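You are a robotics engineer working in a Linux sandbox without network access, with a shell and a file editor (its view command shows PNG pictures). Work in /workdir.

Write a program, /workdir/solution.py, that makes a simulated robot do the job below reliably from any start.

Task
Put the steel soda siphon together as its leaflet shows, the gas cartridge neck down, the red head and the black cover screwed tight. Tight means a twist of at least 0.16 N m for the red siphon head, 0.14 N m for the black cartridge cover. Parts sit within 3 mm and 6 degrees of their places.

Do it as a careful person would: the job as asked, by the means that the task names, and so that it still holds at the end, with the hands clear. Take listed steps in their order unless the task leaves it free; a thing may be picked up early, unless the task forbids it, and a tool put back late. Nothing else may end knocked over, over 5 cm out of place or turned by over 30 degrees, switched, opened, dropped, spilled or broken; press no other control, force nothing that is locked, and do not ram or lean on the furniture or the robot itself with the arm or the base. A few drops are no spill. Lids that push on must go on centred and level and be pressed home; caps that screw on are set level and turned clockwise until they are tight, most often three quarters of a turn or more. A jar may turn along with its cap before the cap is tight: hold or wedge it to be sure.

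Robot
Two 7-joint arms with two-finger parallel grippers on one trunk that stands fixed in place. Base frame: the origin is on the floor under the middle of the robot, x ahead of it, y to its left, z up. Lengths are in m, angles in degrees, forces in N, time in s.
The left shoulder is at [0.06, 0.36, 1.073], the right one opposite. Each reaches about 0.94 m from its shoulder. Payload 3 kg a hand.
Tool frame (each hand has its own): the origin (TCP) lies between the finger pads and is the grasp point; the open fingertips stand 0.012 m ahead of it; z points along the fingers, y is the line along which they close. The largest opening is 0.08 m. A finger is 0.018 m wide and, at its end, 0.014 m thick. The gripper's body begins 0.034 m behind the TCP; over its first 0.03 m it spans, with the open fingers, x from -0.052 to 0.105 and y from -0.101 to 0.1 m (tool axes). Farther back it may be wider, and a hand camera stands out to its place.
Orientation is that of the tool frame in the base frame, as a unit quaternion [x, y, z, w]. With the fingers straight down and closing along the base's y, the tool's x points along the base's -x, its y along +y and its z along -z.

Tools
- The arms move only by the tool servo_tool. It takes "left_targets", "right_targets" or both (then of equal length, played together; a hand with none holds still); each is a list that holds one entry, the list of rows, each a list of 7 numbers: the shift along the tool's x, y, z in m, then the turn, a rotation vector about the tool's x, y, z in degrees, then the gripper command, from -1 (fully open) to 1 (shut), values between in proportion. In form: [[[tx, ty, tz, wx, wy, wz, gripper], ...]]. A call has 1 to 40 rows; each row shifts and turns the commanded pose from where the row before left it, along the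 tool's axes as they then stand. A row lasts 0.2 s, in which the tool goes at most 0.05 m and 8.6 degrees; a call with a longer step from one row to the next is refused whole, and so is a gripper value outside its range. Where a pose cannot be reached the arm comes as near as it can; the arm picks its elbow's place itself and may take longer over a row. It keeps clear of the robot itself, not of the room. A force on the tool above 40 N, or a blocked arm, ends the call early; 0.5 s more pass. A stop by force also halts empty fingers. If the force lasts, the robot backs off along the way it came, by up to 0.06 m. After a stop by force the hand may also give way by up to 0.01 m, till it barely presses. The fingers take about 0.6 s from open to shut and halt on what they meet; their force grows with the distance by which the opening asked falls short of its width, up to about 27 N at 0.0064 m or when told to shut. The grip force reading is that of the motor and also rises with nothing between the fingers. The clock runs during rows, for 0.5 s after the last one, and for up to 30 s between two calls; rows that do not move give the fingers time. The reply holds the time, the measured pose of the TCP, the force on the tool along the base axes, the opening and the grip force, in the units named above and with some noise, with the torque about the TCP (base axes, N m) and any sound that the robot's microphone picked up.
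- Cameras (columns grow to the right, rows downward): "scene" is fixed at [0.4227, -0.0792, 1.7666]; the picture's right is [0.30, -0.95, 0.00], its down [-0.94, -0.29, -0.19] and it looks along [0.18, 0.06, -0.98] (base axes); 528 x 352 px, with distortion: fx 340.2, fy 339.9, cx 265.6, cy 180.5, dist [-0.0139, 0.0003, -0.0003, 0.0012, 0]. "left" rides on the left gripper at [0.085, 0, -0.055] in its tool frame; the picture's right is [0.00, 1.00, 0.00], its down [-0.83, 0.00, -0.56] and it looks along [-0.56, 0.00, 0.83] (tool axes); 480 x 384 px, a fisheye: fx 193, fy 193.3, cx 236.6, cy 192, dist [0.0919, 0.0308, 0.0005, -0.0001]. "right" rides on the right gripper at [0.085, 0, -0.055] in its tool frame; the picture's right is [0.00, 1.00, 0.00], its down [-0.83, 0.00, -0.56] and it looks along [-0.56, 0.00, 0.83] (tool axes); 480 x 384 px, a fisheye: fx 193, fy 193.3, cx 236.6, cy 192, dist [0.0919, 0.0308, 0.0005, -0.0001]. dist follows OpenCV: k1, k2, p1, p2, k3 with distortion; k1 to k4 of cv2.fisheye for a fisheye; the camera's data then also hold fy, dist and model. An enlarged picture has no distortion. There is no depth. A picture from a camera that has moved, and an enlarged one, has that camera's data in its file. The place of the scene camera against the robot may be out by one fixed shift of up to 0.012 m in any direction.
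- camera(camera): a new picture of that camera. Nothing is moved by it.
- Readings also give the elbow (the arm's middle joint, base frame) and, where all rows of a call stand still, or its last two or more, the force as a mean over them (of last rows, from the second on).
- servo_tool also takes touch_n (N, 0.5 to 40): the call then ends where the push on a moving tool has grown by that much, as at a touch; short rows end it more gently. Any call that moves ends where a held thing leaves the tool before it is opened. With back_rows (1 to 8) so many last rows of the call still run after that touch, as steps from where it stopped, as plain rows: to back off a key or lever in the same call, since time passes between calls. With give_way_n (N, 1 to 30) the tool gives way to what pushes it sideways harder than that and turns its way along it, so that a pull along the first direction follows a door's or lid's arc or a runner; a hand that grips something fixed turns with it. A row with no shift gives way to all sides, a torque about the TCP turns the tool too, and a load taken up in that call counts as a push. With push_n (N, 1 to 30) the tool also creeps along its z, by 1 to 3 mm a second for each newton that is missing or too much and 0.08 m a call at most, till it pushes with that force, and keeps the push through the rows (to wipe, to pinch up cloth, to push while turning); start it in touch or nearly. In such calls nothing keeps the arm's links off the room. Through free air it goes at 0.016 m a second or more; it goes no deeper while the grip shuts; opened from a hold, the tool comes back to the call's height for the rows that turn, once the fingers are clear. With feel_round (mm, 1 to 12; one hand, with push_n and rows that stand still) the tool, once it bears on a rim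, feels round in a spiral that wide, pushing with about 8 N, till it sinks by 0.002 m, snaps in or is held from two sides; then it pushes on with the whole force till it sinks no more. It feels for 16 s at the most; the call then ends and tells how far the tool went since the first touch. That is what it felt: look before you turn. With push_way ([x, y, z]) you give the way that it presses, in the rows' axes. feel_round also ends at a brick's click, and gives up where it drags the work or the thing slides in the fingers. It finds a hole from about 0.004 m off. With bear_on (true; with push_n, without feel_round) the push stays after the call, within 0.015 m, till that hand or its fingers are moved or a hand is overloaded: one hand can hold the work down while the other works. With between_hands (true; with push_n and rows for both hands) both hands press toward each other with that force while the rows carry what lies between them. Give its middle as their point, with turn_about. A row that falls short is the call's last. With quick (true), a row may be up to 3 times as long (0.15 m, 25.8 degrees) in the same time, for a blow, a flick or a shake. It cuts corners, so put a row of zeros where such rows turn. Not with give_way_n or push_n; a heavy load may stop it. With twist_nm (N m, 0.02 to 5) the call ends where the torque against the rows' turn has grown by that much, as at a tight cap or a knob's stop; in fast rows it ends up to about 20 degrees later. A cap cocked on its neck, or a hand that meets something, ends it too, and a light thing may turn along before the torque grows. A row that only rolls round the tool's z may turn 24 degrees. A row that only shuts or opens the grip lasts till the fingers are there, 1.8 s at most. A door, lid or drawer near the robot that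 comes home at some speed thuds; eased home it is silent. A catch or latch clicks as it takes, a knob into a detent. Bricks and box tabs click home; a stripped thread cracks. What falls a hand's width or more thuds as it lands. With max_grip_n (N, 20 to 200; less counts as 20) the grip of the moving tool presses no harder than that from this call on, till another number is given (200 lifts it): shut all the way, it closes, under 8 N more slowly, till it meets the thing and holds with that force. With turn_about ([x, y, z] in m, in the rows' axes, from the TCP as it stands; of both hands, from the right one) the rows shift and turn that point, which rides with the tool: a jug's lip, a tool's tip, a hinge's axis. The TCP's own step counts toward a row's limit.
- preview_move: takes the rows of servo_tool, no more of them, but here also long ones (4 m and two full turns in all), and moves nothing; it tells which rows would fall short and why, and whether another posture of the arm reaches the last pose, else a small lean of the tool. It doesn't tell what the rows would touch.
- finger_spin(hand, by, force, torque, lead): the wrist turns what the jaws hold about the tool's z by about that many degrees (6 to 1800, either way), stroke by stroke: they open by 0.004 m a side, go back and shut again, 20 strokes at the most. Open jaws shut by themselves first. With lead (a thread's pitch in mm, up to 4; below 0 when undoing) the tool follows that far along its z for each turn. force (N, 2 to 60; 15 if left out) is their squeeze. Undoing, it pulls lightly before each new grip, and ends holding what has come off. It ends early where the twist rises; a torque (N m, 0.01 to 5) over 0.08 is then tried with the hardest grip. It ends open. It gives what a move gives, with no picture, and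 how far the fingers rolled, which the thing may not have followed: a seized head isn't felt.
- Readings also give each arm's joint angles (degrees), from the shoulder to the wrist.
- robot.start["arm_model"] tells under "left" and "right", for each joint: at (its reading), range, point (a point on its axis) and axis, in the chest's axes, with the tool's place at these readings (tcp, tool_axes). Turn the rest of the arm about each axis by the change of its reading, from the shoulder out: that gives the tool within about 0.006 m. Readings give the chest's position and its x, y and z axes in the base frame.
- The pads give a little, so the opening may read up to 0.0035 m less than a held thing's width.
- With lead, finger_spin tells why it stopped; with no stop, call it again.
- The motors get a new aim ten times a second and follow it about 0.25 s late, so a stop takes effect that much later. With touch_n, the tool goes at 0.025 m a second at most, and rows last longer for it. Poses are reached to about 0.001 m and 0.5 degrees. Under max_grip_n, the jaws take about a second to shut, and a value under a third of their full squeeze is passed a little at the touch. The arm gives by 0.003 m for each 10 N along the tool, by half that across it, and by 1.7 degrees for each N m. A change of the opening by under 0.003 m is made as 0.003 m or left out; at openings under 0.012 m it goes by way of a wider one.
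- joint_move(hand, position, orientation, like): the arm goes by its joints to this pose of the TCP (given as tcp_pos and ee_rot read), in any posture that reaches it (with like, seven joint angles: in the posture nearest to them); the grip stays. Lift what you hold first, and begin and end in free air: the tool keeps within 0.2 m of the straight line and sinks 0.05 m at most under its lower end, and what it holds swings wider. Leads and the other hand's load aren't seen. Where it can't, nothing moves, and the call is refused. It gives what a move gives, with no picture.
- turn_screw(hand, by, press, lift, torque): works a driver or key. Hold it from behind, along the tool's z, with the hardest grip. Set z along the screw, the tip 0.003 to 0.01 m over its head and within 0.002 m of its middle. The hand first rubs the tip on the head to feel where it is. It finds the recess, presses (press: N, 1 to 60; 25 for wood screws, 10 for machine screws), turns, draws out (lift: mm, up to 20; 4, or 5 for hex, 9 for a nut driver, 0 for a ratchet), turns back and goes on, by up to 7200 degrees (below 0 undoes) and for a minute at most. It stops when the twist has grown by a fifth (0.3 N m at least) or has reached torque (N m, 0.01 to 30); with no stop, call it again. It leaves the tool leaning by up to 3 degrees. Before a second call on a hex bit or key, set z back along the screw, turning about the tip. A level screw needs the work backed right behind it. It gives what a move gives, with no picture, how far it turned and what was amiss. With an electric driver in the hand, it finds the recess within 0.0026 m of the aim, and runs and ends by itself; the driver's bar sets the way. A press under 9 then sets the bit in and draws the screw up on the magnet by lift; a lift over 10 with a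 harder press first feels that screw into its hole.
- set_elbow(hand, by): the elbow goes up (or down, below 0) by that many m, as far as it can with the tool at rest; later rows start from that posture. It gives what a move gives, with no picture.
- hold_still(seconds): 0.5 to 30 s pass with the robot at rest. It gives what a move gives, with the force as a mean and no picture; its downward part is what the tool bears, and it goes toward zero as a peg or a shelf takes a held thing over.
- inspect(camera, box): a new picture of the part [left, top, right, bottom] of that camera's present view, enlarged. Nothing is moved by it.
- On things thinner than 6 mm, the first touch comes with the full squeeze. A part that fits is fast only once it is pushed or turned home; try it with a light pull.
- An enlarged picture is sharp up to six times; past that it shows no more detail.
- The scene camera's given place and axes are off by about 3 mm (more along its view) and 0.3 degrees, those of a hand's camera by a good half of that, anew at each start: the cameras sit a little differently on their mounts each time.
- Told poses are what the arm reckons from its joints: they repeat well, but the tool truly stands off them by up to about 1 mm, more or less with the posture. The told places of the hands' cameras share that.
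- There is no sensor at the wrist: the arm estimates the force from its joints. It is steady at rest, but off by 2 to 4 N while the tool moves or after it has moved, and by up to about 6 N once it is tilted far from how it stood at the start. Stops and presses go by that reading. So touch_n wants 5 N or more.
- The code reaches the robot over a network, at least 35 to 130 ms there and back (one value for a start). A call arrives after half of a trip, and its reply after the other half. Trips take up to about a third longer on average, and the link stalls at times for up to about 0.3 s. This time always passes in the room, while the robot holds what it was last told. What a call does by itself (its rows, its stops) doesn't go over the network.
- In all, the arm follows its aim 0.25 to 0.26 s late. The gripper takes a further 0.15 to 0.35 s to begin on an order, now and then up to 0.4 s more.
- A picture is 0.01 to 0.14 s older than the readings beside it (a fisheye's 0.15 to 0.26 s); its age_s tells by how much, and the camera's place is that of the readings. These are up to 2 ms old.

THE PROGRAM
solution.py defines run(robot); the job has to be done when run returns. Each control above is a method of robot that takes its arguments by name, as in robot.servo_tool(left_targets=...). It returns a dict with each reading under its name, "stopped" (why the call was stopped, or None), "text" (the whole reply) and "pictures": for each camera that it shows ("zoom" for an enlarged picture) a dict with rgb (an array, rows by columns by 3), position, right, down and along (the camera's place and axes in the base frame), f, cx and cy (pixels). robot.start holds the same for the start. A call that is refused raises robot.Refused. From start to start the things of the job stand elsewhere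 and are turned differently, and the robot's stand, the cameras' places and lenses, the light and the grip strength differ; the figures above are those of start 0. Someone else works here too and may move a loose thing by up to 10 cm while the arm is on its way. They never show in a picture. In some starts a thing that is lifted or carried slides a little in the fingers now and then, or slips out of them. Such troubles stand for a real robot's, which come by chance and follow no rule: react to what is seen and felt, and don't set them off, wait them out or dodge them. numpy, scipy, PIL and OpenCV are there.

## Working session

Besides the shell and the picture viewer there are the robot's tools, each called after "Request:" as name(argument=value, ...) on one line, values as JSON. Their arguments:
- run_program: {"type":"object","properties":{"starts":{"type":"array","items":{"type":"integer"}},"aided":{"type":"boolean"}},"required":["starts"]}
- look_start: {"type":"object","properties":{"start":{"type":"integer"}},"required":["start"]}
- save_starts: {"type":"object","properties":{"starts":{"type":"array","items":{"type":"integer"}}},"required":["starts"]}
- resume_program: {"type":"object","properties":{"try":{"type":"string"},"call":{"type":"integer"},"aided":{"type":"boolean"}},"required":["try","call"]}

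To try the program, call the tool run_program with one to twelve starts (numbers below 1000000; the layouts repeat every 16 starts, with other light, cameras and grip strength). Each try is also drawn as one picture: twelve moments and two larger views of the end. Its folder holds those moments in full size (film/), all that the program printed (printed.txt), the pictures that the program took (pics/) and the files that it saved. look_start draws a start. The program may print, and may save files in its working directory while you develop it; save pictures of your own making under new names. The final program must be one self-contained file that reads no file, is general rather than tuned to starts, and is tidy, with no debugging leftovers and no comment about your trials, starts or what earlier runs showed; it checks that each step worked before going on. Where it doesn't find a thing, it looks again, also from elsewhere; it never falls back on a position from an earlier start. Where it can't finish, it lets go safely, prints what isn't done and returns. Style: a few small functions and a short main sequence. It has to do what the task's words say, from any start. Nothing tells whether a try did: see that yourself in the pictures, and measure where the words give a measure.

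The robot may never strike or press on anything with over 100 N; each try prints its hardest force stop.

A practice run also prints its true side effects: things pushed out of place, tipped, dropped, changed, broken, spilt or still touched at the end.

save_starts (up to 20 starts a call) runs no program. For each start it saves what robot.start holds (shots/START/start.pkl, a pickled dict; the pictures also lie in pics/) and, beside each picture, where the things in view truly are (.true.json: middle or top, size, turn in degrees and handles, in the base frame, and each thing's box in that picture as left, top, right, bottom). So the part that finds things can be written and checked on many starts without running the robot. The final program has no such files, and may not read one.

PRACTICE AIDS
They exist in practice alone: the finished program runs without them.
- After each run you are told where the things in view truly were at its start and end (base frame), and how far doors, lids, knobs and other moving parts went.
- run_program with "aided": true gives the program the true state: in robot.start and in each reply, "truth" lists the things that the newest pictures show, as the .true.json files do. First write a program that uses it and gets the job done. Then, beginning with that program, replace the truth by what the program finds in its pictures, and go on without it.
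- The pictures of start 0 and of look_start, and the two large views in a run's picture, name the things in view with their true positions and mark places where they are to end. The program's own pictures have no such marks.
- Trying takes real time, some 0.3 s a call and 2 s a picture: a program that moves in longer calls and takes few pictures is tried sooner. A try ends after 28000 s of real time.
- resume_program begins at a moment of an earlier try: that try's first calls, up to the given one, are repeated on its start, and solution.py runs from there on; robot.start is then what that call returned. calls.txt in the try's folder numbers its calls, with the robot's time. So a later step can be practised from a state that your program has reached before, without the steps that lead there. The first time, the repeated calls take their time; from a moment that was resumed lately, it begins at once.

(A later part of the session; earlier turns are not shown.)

View /workdir/dev/a.png

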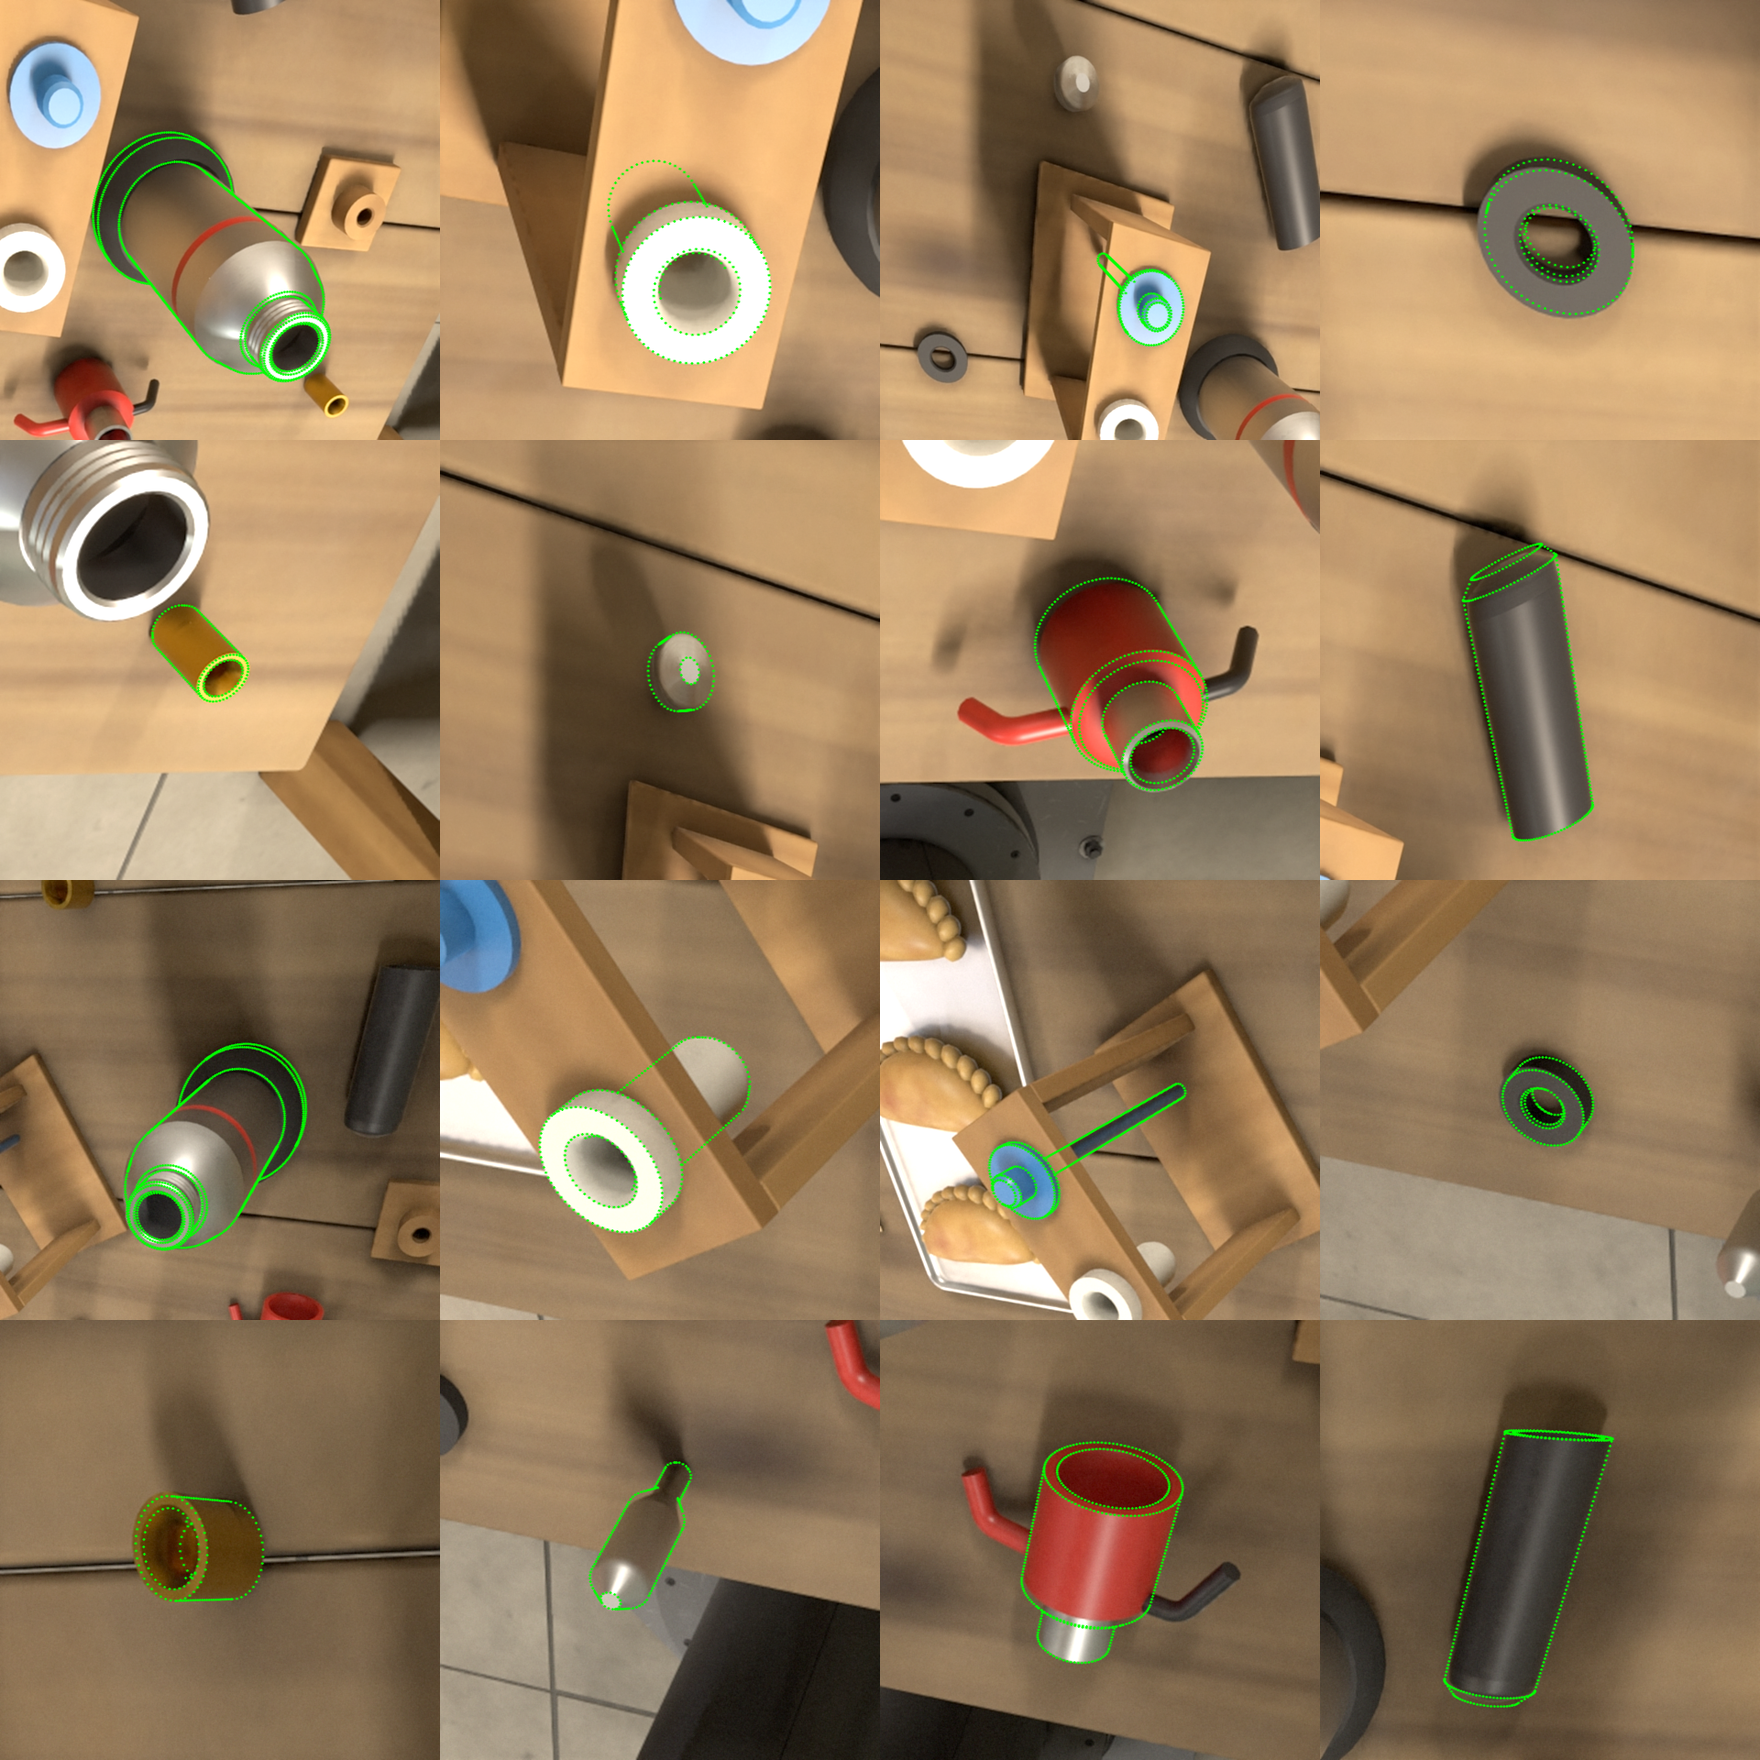

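```bash
cd /workdir; ls -la . src dev; cat dev/mk.sh; cat src/a_geom.py src/b_parts.py src/c_see.py
```

```text
.:
total 52
drwxr-xr-x  8 agent agent  4096 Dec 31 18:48 .
drwxr-xr-x 22 root  root   4096 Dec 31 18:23 ..
drwxr-xr-x  2 agent agent  4096 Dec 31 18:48 dev
drwxr-xr-x  2 agent agent  4096 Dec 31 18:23 pics
drwxr-xr-x 19 agent agent  4096 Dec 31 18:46 runs
drwxr-xr-x 18 agent agent  4096 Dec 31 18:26 shots
-rw-r--r--  1 agent agent 15300 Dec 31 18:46 solution.py
drwxr-xr-x  2 agent agent  4096 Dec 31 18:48 src
drwxr-xr-x  3 agent agent  4096 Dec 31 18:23 start0

dev:
total 8136
drwxr-xr-x 2 agent agent    4096 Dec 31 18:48 .
drwxr-xr-x 8 agent agent    4096 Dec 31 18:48 ..
-rw-r--r-- 1 agent agent 3775168 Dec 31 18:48 a.png
-rw-r--r-- 1 agent agent    3054 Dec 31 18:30 base0.py
-rw-r--r-- 1 agent agent     876 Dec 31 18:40 common.py
-rw-r--r-- 1 agent agent    2636 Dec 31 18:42 exp1.py
-rw-r--r-- 1 agent agent    1652 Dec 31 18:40 exp2.py
-rw-r--r-- 1 agent agent    1909 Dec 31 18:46 exp3.py
-rw-r--r-- 1 agent agent     350 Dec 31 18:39 fake.py
-rw-r--r-- 1 agent agent 2234426 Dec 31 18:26 m0.png
-rw-r--r-- 1 agent agent 2262508 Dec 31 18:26 m1.png
-rwxr-xr-x 1 agent agent      48 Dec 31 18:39 mk.sh
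-rw-r--r-- 1 agent agent     646 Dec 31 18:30 mont.py
-rw-r--r-- 1 agent agent     759 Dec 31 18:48 t1.py
-rw-r--r-- 1 agent agent    1222 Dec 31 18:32 tools.py
-rw-r--r-- 1 agent agent    1320 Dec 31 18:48 vis.py

src:
total 36
drwxr-xr-x 2 agent agent  4096 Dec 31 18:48 .
drwxr-xr-x 8 agent agent  4096 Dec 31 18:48 ..
-rw-r--r-- 1 agent agent  1265 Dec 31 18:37 a_geom.py
-rw-r--r-- 1 agent agent  3261 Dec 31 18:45 b_parts.py
-rw-r--r-- 1 agent agent  5756 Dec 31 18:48 c_see.py
-rw-r--r-- 1 agent agent 11250 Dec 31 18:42 d_arm.py
#!/bin/bash
cd /workdir; cat "$@" > solution.py
"""Puts the steel soda siphon together in the order of its leaflet."""
import itertools
from collections import namedtuple

import cv2
import numpy as np
from scipy.spatial.transform import Rotation

X, Y, UP = np.eye(3)
TABLE = 0.74


class Trouble(Exception):
    """A step that did not work."""


# ---------------------------------------------------------------- geometry

def unit(v):
    return v / np.maximum(np.linalg.norm(v, axis=-1, keepdims=True), 1e-12)


def heading(degrees):
    return turn(UP, degrees)[:3, 0]


def angle(a, b):
    return np.degrees(np.arccos(np.clip(unit(a) @ unit(b), -1, 1)))


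def shift(*xyz):
    pose = np.eye(4)
    pose[:3, 3] = np.ravel(xyz)
    return pose


def turn(axis, degrees):
    pose = np.eye(4)
    pose[:3, :3] = Rotation.from_rotvec(degrees * np.asarray(axis), degrees=True).as_matrix()
    return pose


def frame(origin, z, x=(0.8, 0.5, 0.3)):
    """The pose at origin with this z axis and its x axis as near to x as can be."""
    pose = shift(origin)
    y = unit(np.cross(z, x))
    pose[:3, :3] = np.column_stack([np.cross(y, unit(z)), y, unit(z)])
    return pose


def apply(pose, points):
    return points @ np.swapaxes(pose[..., :3, :3], -1, -2) + pose[..., None, :3, 3]


inverse = np.linalg.inv

# ---------------------------------------------------------------- the parts

class Part:
    """A round part. Its frame has the origin in the middle of its lower end, z up its axis."""

    def __init__(self, name, colour, profile):
        self.name, self.colour = name, colour
        self.profile = np.reshape(profile, (-1, 2)) / 1000   # (radius, height), anticlockwise round the section
        self.radius, self.length = self.profile.max(0)
        section = cv2.fillPoly(np.zeros((1700, 420), np.uint8), [np.int32(self.profile * 1e4).round() + 5], 1)
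        section[:, :7] = section[:, 7:8]
        self.section = cv2.erode(section, np.ones((5, 5), np.uint8)) > 0

    def contains(self, points):
        column = np.clip(np.hypot(points[..., 0], points[..., 1]) * 1e4 + 5.5, 0, 419).astype(int)
        return self.section[np.clip(points[..., 2] * 1e4 + 5.5, 0, 1699).astype(int), column]

    def edges(self, eye, spacing):
        """Points on the rims and outlines that face the eye, and the way each edge runs."""
        runs = np.roll(self.profile, -1, 0) - self.profile
        normals = unit(runs[:, ::-1] * [1, -1])
        far, bearing = np.hypot(*eye[:2]), np.arctan2(eye[1], eye[0])
        found = []
        for (r, z), (dr, dz), normal, before in zip(self.profile, runs, normals, np.roll(normals, 1, 0)):
            a = np.linspace(0, 2 * np.pi, int(2 * np.pi * r / spacing), endpoint=False)
            front = np.stack([far * np.cos(a - bearing) - r, 0 * a + eye[2] - z], 1) @ np.stack([normal, before], 1) > 0
            a = a[front.any(1) if normal @ before < 0.8 else front[:, 0] != front[:, 1]]
            found.append(np.stack([r * np.cos(a), r * np.sin(a), z + 0 * a, -np.sin(a), np.cos(a), 0 * a], 1))
            if dz > 0 and abs(graze := (r - normal[1] * (eye[2] - z) / normal[0]) / far) < 1:
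                for a in bearing + np.arccos(graze) * np.array([-1, 1]):
                    start, run = np.array([[r], [dr]]) * [np.cos(a), np.sin(a), 0] + np.outer([z, dz], UP)
                    shares = np.arange(spacing / 2, np.hypot(dr, dz), spacing) / np.hypot(dr, dz)
                    found.append(np.array([[*start + s * run, *unit(run)] for s in shares]).reshape(-1, 6))
        return np.hsplit(np.vstack(found), 2)


FLASK = Part("flask", "black", [0, 0, 39, 0, 39, 10, 31, 16, 29, 16, 29, 125, 25.5, 139, 17, 149, 15, 149, 15, 164,
                                14, 165, 11.4, 165, 10.4, 164, 10.4, 20, 0, 20])
SLEEVE = Part("white sleeve", "white", [7, 0, 8.6, 0, 10, 3, 10, 40, 14.5, 40, 14.5, 48, 8.5, 48, 7, 46])
TUBE = Part("blue riser tube", "blue", [0, 0, 3.4, 0, 3.4, 113, 6.6, 119, 6.6, 125, 14.5, 125, 14.5, 128, 6.3, 128,
                                        6.3, 137.5, 5, 139, 0, 139])
GASKET = Part("gasket", "black", [7.5, 0, 14, 0, 14, 8, 7.5, 8, 6.7, 7, 6.7, 1])
HEAD = Part("red head", "red", [17, 0, 21, 0, 21, 42, 19, 44, 12, 44, 12, 64, 9.5, 64, 9.5, 44, 0, 44, 0, 34, 17, 34])
VALVE = Part("brass valve", "brass", [0, 0, 7.5, 0, 8.5, 2, 8.5, 32, 6.6, 32, 4.7, 26, 4.7, 18, 0, 18])
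CARTRIDGE = Part("gas cartridge", "steel", [0, 0, 3.3, 0, 4.3, 1.5, 4.3, 15, 9, 24, 9, 58, 3, 66, 0, 66])
COVER = Part("black cover", "black", [13.5, 0, 16, 0, 16, 74, 12, 78, 0, 78, 0, 74, 13.5, 74])

# ---------------------------------------------------------------- seeing

Thing = namedtuple("Thing", "part pose")
CAMERA = frame((0.085, 0, -0.055), (-0.562, 0, 0.827), Y)   # in the tool's frame


class View:
    """A picture with the place of its camera; shade holds the blocks of the hand that stand in its way."""

    def __init__(self, picture, offset=0.0, shade=()):
        self.lens, self.rgb, self.shade = picture, picture["rgb"].astype(np.float32), shade
        self.pose = frame(np.add(picture["position"], offset), np.array(picture["along"]), picture["right"])
        self.eye = self.pose[:3, 3]

    def project(self, points):
        x, y, z = np.moveaxis((points - self.eye) @ self.pose[:3, :3], -1, 0)
        if self.lens.get("model") == "fisheye":
            off = np.hypot(x, y) + 1e-9
            a = np.arctan2(off, z)
            scale = a * np.polyval([*self.lens["dist"][::-1], 1], a * a) / off
        else:
            scale = 1 / np.maximum(z, 1e-6)
        return np.stack([self.lens["cx"] + self.lens["f"] * scale * x,
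                         self.lens["cy"] + self.lens.get("fy", self.lens["f"]) * scale * y], -1)

    def hidden(self, points, things):
        """Which points lie outside the picture, or behind the hand or one of the things."""
        pixels = self.project(points)
        out = ((pixels < 4) | (pixels > np.array(self.rgb.shape[1::-1]) - 5)).any(1)
        rays = self.eye - points
        near = points[:, None] + unit(rays)[:, None] * np.geomspace(0.0005, 0.2, 90)[:, None]
        for part, pose in things:
            out |= part.contains(apply(inverse(pose), near)).any(1)
        for block in self.shade:
            start, way = apply(inverse(block.pose), points), rays @ block.pose[:3, :3] + 1e-12
            ends = (np.multiply.outer([-1, 1], block.half)[:, None] - start) / way
            out |= np.maximum(ends.min(0).max(1), 0) < np.minimum(ends.max(0).min(1), 1)
        return out


def sample(image, pixels):
    maps = pixels.astype(np.float32).reshape(len(pixels), -1, 2)
    return cv2.remap(image, maps, None, cv2.INTER_LINEAR).reshape(*pixels.shape[:-1], -1)


def edge_scan(view, thing, others, pivot, reach):
    """Edge strength across each visible edge of the thing, and how a small move about the pivot shifts that edge."""
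    part, pose = thing
    points, runs = part.edges(apply(inverse(pose), view.eye[None])[0], 0.0012)
    points, runs = apply(pose, points), runs @ pose[:3, :3].T
    seen = ~view.hidden(points, [thing, *others])
    points, runs = points[seen], runs[seen]
    if not seen.any():
        return np.zeros((0, 2 * SCAN + 1)), np.zeros((0, 6))
    pixels = view.project(points)
    along = unit(view.project(points + 1e-5 * runs) - pixels)
    across = along[:, ::-1] * [1, -1]
    step = max(0.6, reach * view.lens["f"] / np.linalg.norm(points[0] - view.eye) / SCAN)
    image = cv2.GaussianBlur(np.sqrt(view.rgb + 10), None, max(0.9, 0.7 * step))
    grid = (pixels[:, None, None] + across[:, None, None] * step * np.arange(-SCAN - 2, SCAN + 3)[:, None, None]
            + along[:, None, None] * np.linspace(-3, 3, 5)[:, None])
    strips = sample(image, grid).mean(2)
    slope = np.linalg.norm(strips[:, 2:] - strips[:, :-2], axis=2) / min(step, 1.5)
    peaks = (slope[:, 1:-1] >= slope[:, :-2]) & (slope[:, 1:-1] > slope[:, 2:])
    peaks &= ((grid[:, 2:-2, 2] > 3) & (grid[:, 2:-2, 2] < np.array(view.rgb.shape[1::-1]) - 4)).all(-1)
    axes = pivot[:3, :3].T
    moves = [*axes[:, None], *np.cross(axes[:, None], points - pivot[:3, 3])]
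    shifts = np.stack([np.sum((view.project(points + 1e-5 * m) - pixels) * across, 1) for m in moves], 1)
    return peaks * slope[:, 1:-1] ** 2 / (slope[:, 1:-1] ** 2 + EDGE ** 2), shifts / (1e-5 * step)


SCAN, EDGE = 36, 0.25


def fit(thing, views, pivot, doubt, others=()):
    """Moves a thing about the pivot frame, by about doubt (mm and degrees), till its edges lie on the pictures'.

    Returns the thing and the share of its edges that the pictures bear out.
    """
    doubt = np.array(doubt) * np.repeat([0.001, np.pi / 180], 3)
    moved, rng = np.zeros(6), np.random.default_rng(0)
    offsets = np.arange(-SCAN, SCAN + 1.0)
    reach = 2.5 * doubt[:3].max() + doubt[3:].max() * thing.part.length
    for narrow, starts in ((1, 150), (0.4, 40), (0.12, 1), (0, 1)):
        scans = [edge_scan(view, thing, others, pivot, narrow * reach) for view in views]
        edges, shifts = (np.vstack(arrays) for arrays in zip(*scans))
        if len(edges) < 25:
            return thing, 0.0
        shifts = shifts * doubt
        moves = rng.normal(size=(starts, 6)) * narrow * (np.arange(starts) > 0)[:, None]
        for blur in (5, 3, 2, 1.3)[2 * (starts == 1):]:
            kernel = np.exp(-0.5 * ((offsets[:, None] - offsets) / blur) ** 2)
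            mass, moment = edges @ kernel, (edges * offsets) @ kernel
            for _ in range(5):
                at = np.arange(len(edges)), np.clip(moves @ shifts.T + SCAN + 0.5, 0, 2 * SCAN).astype(int)
                weight = np.minimum(mass[at], 1) / (4 * blur ** 2)
                normal = np.einsum("kn,ni,nj->kij", weight, shifts, shifts, optimize=True) + np.eye(6)
                pull = (weight * moment[at] / (mass[at] + 1e-9)) @ shifts - moved
                moves = np.linalg.solve(normal, pull[..., None])[..., 0]
        support = np.minimum(mass[at], 1).mean(1)
        best = np.argmax(support - 0.004 * np.sum((moves + moved) ** 2, 1))
        moved += moves[best]
        step = moves[best] * doubt
        change = pivot @ shift(step[:3]) @ turn(step[3:], 180 / np.pi) @ inverse(pivot)
        thing, pivot = Thing(thing.part, change @ thing.pose), shift(pivot[:3, :3] @ step[:3]) @ pivot
    return thing, support[best]
```

```bash
cd /workdir; cat src/d_arm.py
```

```text
# ---------------------------------------------------------------- collisions and reach

Block = namedtuple("Block", "pose half radius")   # a box, widened by radius round its z axis


def distance(block, points):
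    local = np.abs((points - block.pose[:3, 3]) @ block.pose[:3, :3]) - block.half
    side = np.hypot(np.maximum(local[..., 0], 0), np.maximum(local[..., 1], 0)) - block.radius
    return np.hypot(np.maximum(side, 0), np.maximum(local[..., 2], 0))


def clearances(room, spheres):
    """For each set of spheres (x, y, z, r), the least gap to each block of the room."""
    return np.stack([(distance(b, spheres[..., :3]) - spheres[..., 3]).min(-1) for b in room], -1)


def carried(pose, spheres):
    centres = apply(pose, spheres[:, :3])
    return np.concatenate([centres, np.broadcast_to(spheres[:, 3:], centres[..., :1].shape)], -1)


def fill(low, high, radius, margin=0.0):
    """Spheres that fill a box given in mm."""
    ticks = [np.linspace(a + radius, b - radius, int((b - a) / (1.6 * radius) + 0.8)) for a, b in zip(low, high)]
    return np.array([[*p, radius + margin] for p in itertools.product(*ticks)]) / 1000


PALM = np.vstack([fill((-22, -103, -112), (22, 103, -34), 13, 3),
                  fill((-52, -17, -84), (-28, 17, -44), 10, 4),
                  fill((72, -19, -86), (112, 19, -47), 13, 4),
                  fill((22, -12, -100), (80, 12, -68), 12, 4),
                  fill((-30, -100, -160), (30, 100, -105), 27, 4)])
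FINGER = np.vstack([fill((-9, 0, -5), (9, 15, 12.5), 3.6), fill((-11, 10, -34), (11, 27, -5), 7)])


def hand_spheres(gap):
    finger = FINGER + [0, gap / 2, 0, 0]
    return np.vstack([PALM, finger, finger * [1, -1, 1, 1]])


class Chain:
    """The kinematics of one arm, for many postures at once."""
    REST = np.array([25, 15, 0, 100, 0, 70, -45])
    SEEDS = np.array([[25, 20, 0, 90, roll, 70, spin] for roll in (0, 100, -100) for spin in (-150, -45, 60)], float)

    def __init__(self, model, chest):
        self.at, self.axes = np.array(model["at"]), unit(np.array(model["axis"]))
        self.points = np.array(model["point"]) + chest
        self.low, self.high = np.array(model["range"]).T
        self.tool = frame(model["tcp"] + chest, *np.array(model["tool_axes"])[[2, 0]])
        self.inward = -np.sign(self.points[0, 1])

    def links(self, q):
        """The joints' points and axes and the tool's pose for each row of joint angles."""
        pose, points, axes = np.tile(np.eye(4), (len(q), 1, 1)), [], []
        for point, axis, turned in zip(self.points, self.axes, np.radians(q - self.at).T[..., None, None]):
            skew = np.cross(np.eye(3), axis)
            points.append(pose[:, :3, :3] @ point + pose[:, :3, 3])
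            axes.append(pose[:, :3, :3] @ axis)
            pose[:, :3, :3] = pose[:, :3, :3] @ (np.eye(3) + np.sin(turned) * skew + (1 - np.cos(turned)) * skew @ skew)
            pose[:, :3, 3] = points[-1] - pose[:, :3, :3] @ point
        return np.stack(points, 1), np.stack(axes, 1), pose @ self.tool

    def spheres(self, q):
        """Spheres round the elbow, the forearm and the wrist."""
        points, axes, tool = self.links(q)
        wrist, side = points[:, 5], self.inward * axes[:, 5]
        back = axes[:, 4] * np.sign(np.sum(axes[:, 4] * (points[:, 3] - wrist), 1, keepdims=True))
        spheres = [(wrist + b * back + s * side, r) for b, s, r in (
            (0, 0, .06), (0, .075, .062), (.06, .085, .048), (.12, .08, .048), (.18, .04, .068), (.25, 0, .072), (.32, 0, .075))]
        spheres += [(tool[:, :3, 3] - z * tool[:, :3, 2], .054) for z in (.145, .19, .25)]
        spheres += [((wrist + tool[:, :3, 3] - .19 * tool[:, :3, 2]) / 2, .06), (points[:, 3], .11)]
        return np.stack([np.column_stack([c, np.full(len(q), r)]) for c, r in spheres], 1)

    def solve(self, goals, q, rounds, ease=0.0):
        """Joint angles near q for the goal poses, and which of them are reached."""
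        for left in range(rounds, -1, -1):
            points, axes, tool = self.links(q)
            twist = Rotation.from_matrix(goals[:, :3, :3] @ np.swapaxes(tool[:, :3, :3], 1, 2)).as_rotvec()
            miss = np.hstack([goals[:, :3, 3] - tool[:, :3, 3], 0.25 * twist])[..., None]
            if not left:
                return q, np.linalg.norm(miss, axis=(1, 2)) < 0.001
            moves = np.concatenate([np.cross(axes, tool[:, None, :3, 3] - points), 0.25 * axes], 2)
            jacobian = np.swapaxes(moves, 1, 2)
            away = np.exp((self.low - q) / 15) - np.exp((q - self.high) / 15) + (self.REST - q) / 400
            drift = ease * (left > 5) * away[..., None]
            step = drift + moves @ np.linalg.solve(jacobian @ moves + 3e-4 * np.eye(6), miss - jacobian @ drift)
            step = np.degrees(step[..., 0])
            q = np.clip(q + step / np.maximum(1, np.abs(step).max(1, keepdims=True) / 25), self.low + 5, self.high - 5)

    def strain(self, q):
        """How near postures come to a joint's end, a stretched arm or a straight wrist."""
        ends = np.exp((self.low - q) / 10) + np.exp((q - self.high) / 10)
        return (3 * ends.sum(-1) + 2 * np.exp((27 - q[..., 3]) / 10) + 2 * np.exp(-(q[..., 5] / 18) ** 2)
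                + 0.2 * np.mean(((q - self.REST) / 60) ** 2, -1))

    def follow(self, ways, hand, room):
        """For each way (a row of tool poses): the best joint angles along it, and their cost."""
        def crowding(spheres):
            gaps = clearances(room, spheres)
            return np.where(gaps > 0, np.exp(-np.maximum(gaps, 0) / 0.01), np.inf).sum(-1)

        cost = crowding(carried(ways, hand)).max(1)
        which = np.repeat(np.flatnonzero(cost < np.inf), len(self.SEEDS))
        best, paths = np.full(len(ways), np.inf), np.zeros((*ways.shape[:2], 7))
        if len(which):
            q, good = self.solve(ways[which, 0], np.resize(self.SEEDS, (len(which), 7)), 30, 0.4)
            which, path = which[good], q[good, None]
        for k in range(1, ways.shape[1]):
            if len(which):
                q, good = self.solve(ways[which, k], path[:, -1], 6)
                good &= np.abs(q - path[:, -1]).max(1) < 35
                which, path = which[good], np.concatenate([path, q[:, None]], 1)[good]
        if len(which):
            more = crowding(self.spheres(path.reshape(-1, 7))).reshape(path.shape[:2]) + self.strain(path)
            for way, total, angles in zip(which, cost[which] + more.max(1), path):
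                if total < best[way]:
                    best[way], paths[way] = total, angles
        return paths, best

    def route(self, start, goal, hand, room):
        """Postures to pass from start to goal, joined by clear straight lines in joint space."""
        def gap(a, b):
            q = np.linspace(a, b, int(np.abs(a - b).max() / 2.5) + 3)
            spheres = np.concatenate([carried(self.links(q)[2], hand), self.spheres(q)], 1)
            gaps = clearances(room, spheres)
            travelled = np.abs(q[:, None] - np.array([start, goal])).max(2).min(1)
            return (gaps - np.minimum(0.02, travelled * 0.001 - 0.003)[:, None]).min()

        def raised(q, by):
            pose = self.links(q[None])[2]
            return self.solve(shift(by * (UP + 0.4 * unit(self.points[0] - pose[0, :3, 3]))) @ pose, q[None], 12)[0][0]

        for up, down in sorted(itertools.product((0, 0.06, 0.12, 0.2, 0.3), repeat=2), key=sum):
            a, b = raised(start, up), raised(goal, down)
            for via in ([a, b], [a, raised((a + b) / 2, 0.15), b], [a, np.append(self.REST[:6] - [0, 35, 0, 0, 0, 0], b[6]), b]):
                stops = [start, *via, goal]
                if all(gap(p, q) > 0 for p, q in zip(stops, stops[1:])):
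                    return [q for p, q in zip(stops, stops[1:]) if np.abs(p - q).max() > 0.5]
        raise Trouble("no clear way for the arm")


# ---------------------------------------------------------------- moving an arm

class Arm:
    """One arm with its hand and camera."""

    def __init__(self, robot, name):
        self.robot, self.name = robot, name
        self.chain = Chain(robot.start["arm_model"][name], np.array(robot.start["chest position"]))
        self.lens = robot.start["pictures"][name]
        self.grip, self.load = -1.0, np.zeros((0, 4))
        self.read(robot.start)

    def read(self, reply):
        self.pose = shift(reply[self.name + "_tcp_pos"])
        self.pose[:3, :3] = Rotation.from_quat(reply[self.name + "_ee_rot"]).as_matrix()
        self.q = np.array(reply[self.name + "_joint angles"])
        self.gap, self.force = reply[self.name + "_finger_gap"], np.array(reply[self.name + "_force"])
        self.stopped = reply["stopped"]
        return reply

    def hand(self, gap=None):
        return np.vstack([hand_spheres(self.gap if gap is None else gap), self.load])

    def blocks(self):
        """This arm as an obstacle to the other."""
        palm = [Block(self.pose @ shift(0, 0, -0.075), (0.035, 0.115, 0.055), 0),
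                Block(self.pose @ shift(0.03, 0, -0.07), (0.095, 0.03, 0.04), 0),
                Block(self.pose @ shift(0, 0, -0.01), (0.02, 0.075, 0.03), 0)]
        return palm + [Block(shift(s[:3]), (0, 0, s[3]), s[3]) for s in self.chain.spheres(self.q[None])[0]]

    def servo(self, rows, **options):
        rows = [[*map(float, row), self.grip] for row in rows]
        for first in range(0, len(rows), 40):
            reply = self.read(self.robot.servo_tool(**{self.name + "_targets": [rows[first:first + 40]]}, **options))
            if self.stopped:
                break
        return reply

    def move(self, *goals, speed=0.1, **options):
        """Goes through the goal poses in straight lines."""
        rows = []
        for start, goal in zip((self.pose, *goals), goals):
            step = inverse(start) @ goal
            twist = Rotation.from_matrix(step[:3, :3]).as_rotvec(degrees=True)
            n = int(max(np.linalg.norm(step[:3, 3]) / (0.2 * speed), np.linalg.norm(twist) / 7)) + 1
            rows += [[*step[:3, 3] @ turn(twist, k / n)[:3, :3] / n, *twist / n] for k in range(n)]
        return self.servo(rows, **options)

    def jaws(self, gap, **options):
        self.grip = float(np.clip(1 - gap / 0.04, -1, 1))
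        self.servo([[0] * 6], **options)

    def travel(self, q, room):
        """Goes by the joints to the posture q, round everything in the room."""
        stops = [self.q, *self.chain.route(self.q, q, self.hand(), room)]
        for a, b in zip(stops, stops[1:]):
            legs = np.linspace(a, b, int(np.abs(b - a).max() / 60) + 2)
            for start, end in zip(legs, legs[1:]):
                poses = self.chain.links(np.linspace(start, end, 13)[1:])[2]
                try:
                    self.read(self.robot.joint_move(
                        hand=self.name, position=poses[-1, :3, 3].tolist(), like=end.tolist(),
                        orientation=Rotation.from_matrix(poses[-1, :3, :3]).as_quat().tolist()))
                except self.robot.Refused:
                    print("REFUSED", start.round(), end.round(), poses[-1, :3, 3])  #DEV
                    self.move(*poses, speed=0.15)
                if self.stopped:
                    raise Trouble(self.stopped)
```

```bash
cd /workdir; cat dev/vis.py dev/t1.py dev/fake.py dev/exp3.py dev/common.py dev/tools.py dev/mont.py; ls runs
```

```text
import sys,pickle,glob,time,re; sys.path[:0]=['/workdir/dev']
from mont import mont
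for f in ['a_geom','b_parts','c_see','d_arm']: exec(compile(open(f'/workdir/src/{f}.py').read(),f,'exec'))
np.set_printoptions(suppress=True,precision=2,linewidth=200)
NAMES={'steel siphon flask':FLASK,'white level sleeve':SLEEVE,'blue riser tube':TUBE,'siphon gasket':GASKET,'brass gas valve':VALVE,'gas cartridge':CARTRIDGE,'red siphon head':HEAD,'black cartridge cover':COVER}
def true_thing(t):
    part=NAMES[t['name']]; c=np.array(t['centre'])
    if t['tilt']<45: return Thing(part,shift(c-UP*part.length/2))
    a=heading(t['yaw']-90*(part is HEAD)); return Thing(part,frame(c-a*part.length/2,a,UP))
def draw(view,things,others=(),gain=1.3):
    im=(255*np.clip(view.rgb/255*gain,0,1)**0.8).astype(np.uint8).copy()
    for th in things:
        P,_=th.part.edges(apply(inverse(th.pose),view.eye[None])[0],0.0012); P=apply(th.pose,P); P=P[~view.hidden(P,[th,*others])]
        for u in view.project(P): cv2.circle(im,(int(u[0]*16),int(u[1]*16)),12,(0,255,0),-1,cv2.LINE_AA,4)
    return im
def centre(th): return apply(th.pose,np.array([[0,0,th.part.length/2]]))[0]
def loadpic(f):
    import json; from PIL import Image
    d=json.load(open(f.replace('.png','.json'))); d['rgb']=np.array(Image.open(f).convert('RGB')); return d
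from vis import *
rng=np.random.default_rng(1); ims=[]
for s in range(16,24):
    d=pickle.load(open(f'/workdir/runs/010_start{s}/data.pkl','rb')); line=''
    for n in NAMES:
        if (1,'left',n) not in d: continue
        T=true_thing(d['truth'][n]); views=[View(d[1,h,n]) for h in ('left','right')]
        th=Thing(T.part,shift(*rng.normal(size=2)*0.003,0)@T.pose); t=time.time()
        out=[fit(th,[v],shift(centre(th)),(4,4,1,0.5,0.5,8)) for v in views]
        line+=f"{T.part.name[-4:]} "+' '.join(f"{q:.2f}/{np.linalg.norm(centre(o)-centre(T))*1000:.0f}" for o,q in out)+' | '
        if s in (17,20): ims+=[draw(views[0],[out[0][0]])] if s==17 else [draw(views[1],[out[1][0]])]
    print(s,line,round(time.time()-t,2))
mont(ims,cols=4,size=440)
import pickle, json, numpy as np
class Fake:
    class Refused(Exception): pass
    def __init__(s,n): s.start=pickle.load(open(f'/workdir/shots/{n}/start.pkl','rb'))
def truth(n):
    th={}
    for c in ['scene','left','right']:
        for t in json.load(open(f'/workdir/shots/{n}/pics/000_{c}.true.json'))['things']: th[t['name']]=t
    return th
def zoomP(a,P):
    c=a.pose@CAM; p=dict(a.lens,position=c[:3,3],right=c[:3,0],down=c[:3,1],along=c[:3,2]); u=project(p,P)
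    box=np.clip([*u.min(0),*u.max(0)],0,[480,384,480,384]).round().astype(int).tolist()
    return a.robot.inspect(camera=a.name,box=box)
def run(robot):
    import pickle
    L,R=Arm(robot,'left'),Arm(robot,'right')
    room=[Block(shift(0.7,0,0.64),(1,1,0.27),0),Block(shift(1.1,0,0.8),(0.2,1,0.25),0)]
    T={t['name']:t for t in robot.start['truth']}; rng=np.random.default_rng(int(robot.start['left_tcp_pos'][0]*1e4))
    out={}
    for k,(x,y) in enumerate([(0.56,0.2),(0.86,0.2)]):
        for a,sg in ((L,1),(R,-1)) if k or L.pose[1,3]<0.19 else ((R,-1),(L,1)):
            eye=np.array([x,sg*y+0.03,1.14]); tgt=np.array([0.71,0.03+sg*0.05,0.74])
            poses=np.array([frame(eye,tgt-eye)@turn(UP,r)@turn(Y,14)@shift(-0.085,0,0.055) for r in range(0,360,20)])
            o=L if a is R else R
            paths,cost=a.chain.follow(poses[:,None],a.hand(),room+o.blocks())
            a.travel(paths[cost.argmin(),0],room+o.blocks())
        for a in (L,R):
            r=robot.camera(camera=a.name); T.update({t['name']:t for t in r['truth']}); out[k,a.name,'raw']=r['pictures'][a.name]; out[k,a.name,'pose']=a.pose
        if k==1:
            for a in (L,R):
                for n in ['steel siphon flask','white level sleeve','blue riser tube','siphon gasket','brass gas valve','gas cartridge','red siphon head','black cartridge cover']:
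                    if n in T:
                        P=np.array(T[n]['centre'])+rng.normal(size=3)*0.003; rad=max(T[n]['size'])/2+0.02
                        out[k,a.name,n]=zoomP(a,P+rad*np.vstack([np.eye(3),-np.eye(3)]))['pictures']['zoom']
    for a in (L,R):
        a.jaws(0.03); out['cal',a.name]=zoom(a,a.pose[:3,3],0.035); out['calpose',a.name]=(a.pose,a.gap)
    out['truth']=T
    pickle.dump(out,open('data.pkl','wb'))

def hand_down(p, yaw, lean=0):
    return shift(p) @ turn(UP, yaw) @ turn(Y, 180 - lean)
def project(pic,P):
    d=np.atleast_2d(P)-pic['position']; x,y,z=d@pic['right'],d@pic['down'],d@pic['along']
    if pic.get('model')=='fisheye':
        r=np.hypot(x,y)+1e-12; t=np.arctan2(r,z); k=pic['dist']; s=t*(1+k[0]*t**2+k[1]*t**4+k[2]*t**6+k[3]*t**8)/r
        u,v=x*s,y*s
    else: u,v=x/z,y/z
    return np.stack([pic['cx']+pic['f']*u,pic['cy']+pic.get('fy',pic['f'])*v],-1)
CAM=shift(0.085,0,-0.055)@frame((0,0,0),(-0.562,0,0.827),(0,1,0))
def zoom(a,P,rad):
    c=a.pose@CAM; p=dict(a.lens,position=c[:3,3],right=c[:3,0],down=c[:3,1],along=c[:3,2]); d=np.linalg.norm(P-p['position']); u,v=project(p,P)[0]; h=max(rad/d*193,20)
    box=[int(max(u-h,0)),int(max(v-h,0)),int(min(u+h,480)),int(min(v+h,384))]
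    return a.robot.inspect(camera=a.name,box=box)['pictures']['zoom']
import json,glob,sys
import numpy as np, cv2
from PIL import Image
sys.path.insert(0,'/workdir/dev')
from base0 import project,unit
from mont import mont
def load(f):
    d=json.load(open(f.replace('.png','.json')))
    for k in ['position','right','down','along']: d[k]=np.array(d[k])
    d['rgb']=np.array(Image.open(f).convert('RGB')); return d
def rect(pic,o,u,v,half,n=600,grid=0.005,gain=1.0):
    s=np.linspace(-half,half,n); U,V=np.meshgrid(s,-s)
    P=np.asarray(o)+U[...,None]*np.asarray(u,float)+V[...,None]*np.asarray(v,float)
    q=project(pic,P.reshape(-1,3)).reshape(n,n,2).astype(np.float32)
    im=cv2.remap(pic['rgb'],q[...,0],q[...,1],cv2.INTER_CUBIC)
    im=(255*np.clip(im/255*gain,0,1)**0.8).astype(np.uint8)
    if grid:
        ov=im.copy()
        for k in range(-int(half/grid),int(half/grid)+1):
            x=int(round((k*grid+half)/2/half*(n-1)))
            c=(255,255,0) if k==0 else (0,255,255) if k%2==0 else (0,140,0)
            cv2.line(ov,(x,0),(x,n),c,1); cv2.line(ov,(0,x),(n,x),c,1)
        im=cv2.addWeighted(im,0.7,ov,0.3,0)
    return im
def side(pic,o,axis,half,**k):
    axis=unit(axis); u=unit(np.cross(np.asarray(o)-pic['position'],axis)); return rect(pic,o,u,axis,half,**k)
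import sys,glob
from PIL import Image, ImageDraw
def mont(fs,out='/workdir/dev/a.png',cols=4,size=400):
    W=Image.new('RGB',(size*min(cols,len(fs)),size*((len(fs)+cols-1)//cols)))
    for i,f in enumerate(fs):
        im=Image.open(f).convert('RGB') if isinstance(f,str) else Image.fromarray(f)
        k=size/max(im.size); im=im.resize((int(im.size[0]*k),int(im.size[1]*k)),Image.LANCZOS)
        if isinstance(f,str): ImageDraw.Draw(im).text((3,3),f.split('/')[-1],fill=(255,255,0))
        W.paste(im,((i%cols)*size,(i//cols)*size))
    W.save(out)
if __name__=='__main__':
    mont(sys.argv[3:],cols=int(sys.argv[1]),size=int(sys.argv[2]))
002_start9
003_start0
004_start0
005_start0
006_start0
007_start9
008_start0
009_start1
009_start4
010_start16
010_start17
010_start18
010_start19
010_start20
010_start21
010_start22
010_start23
```

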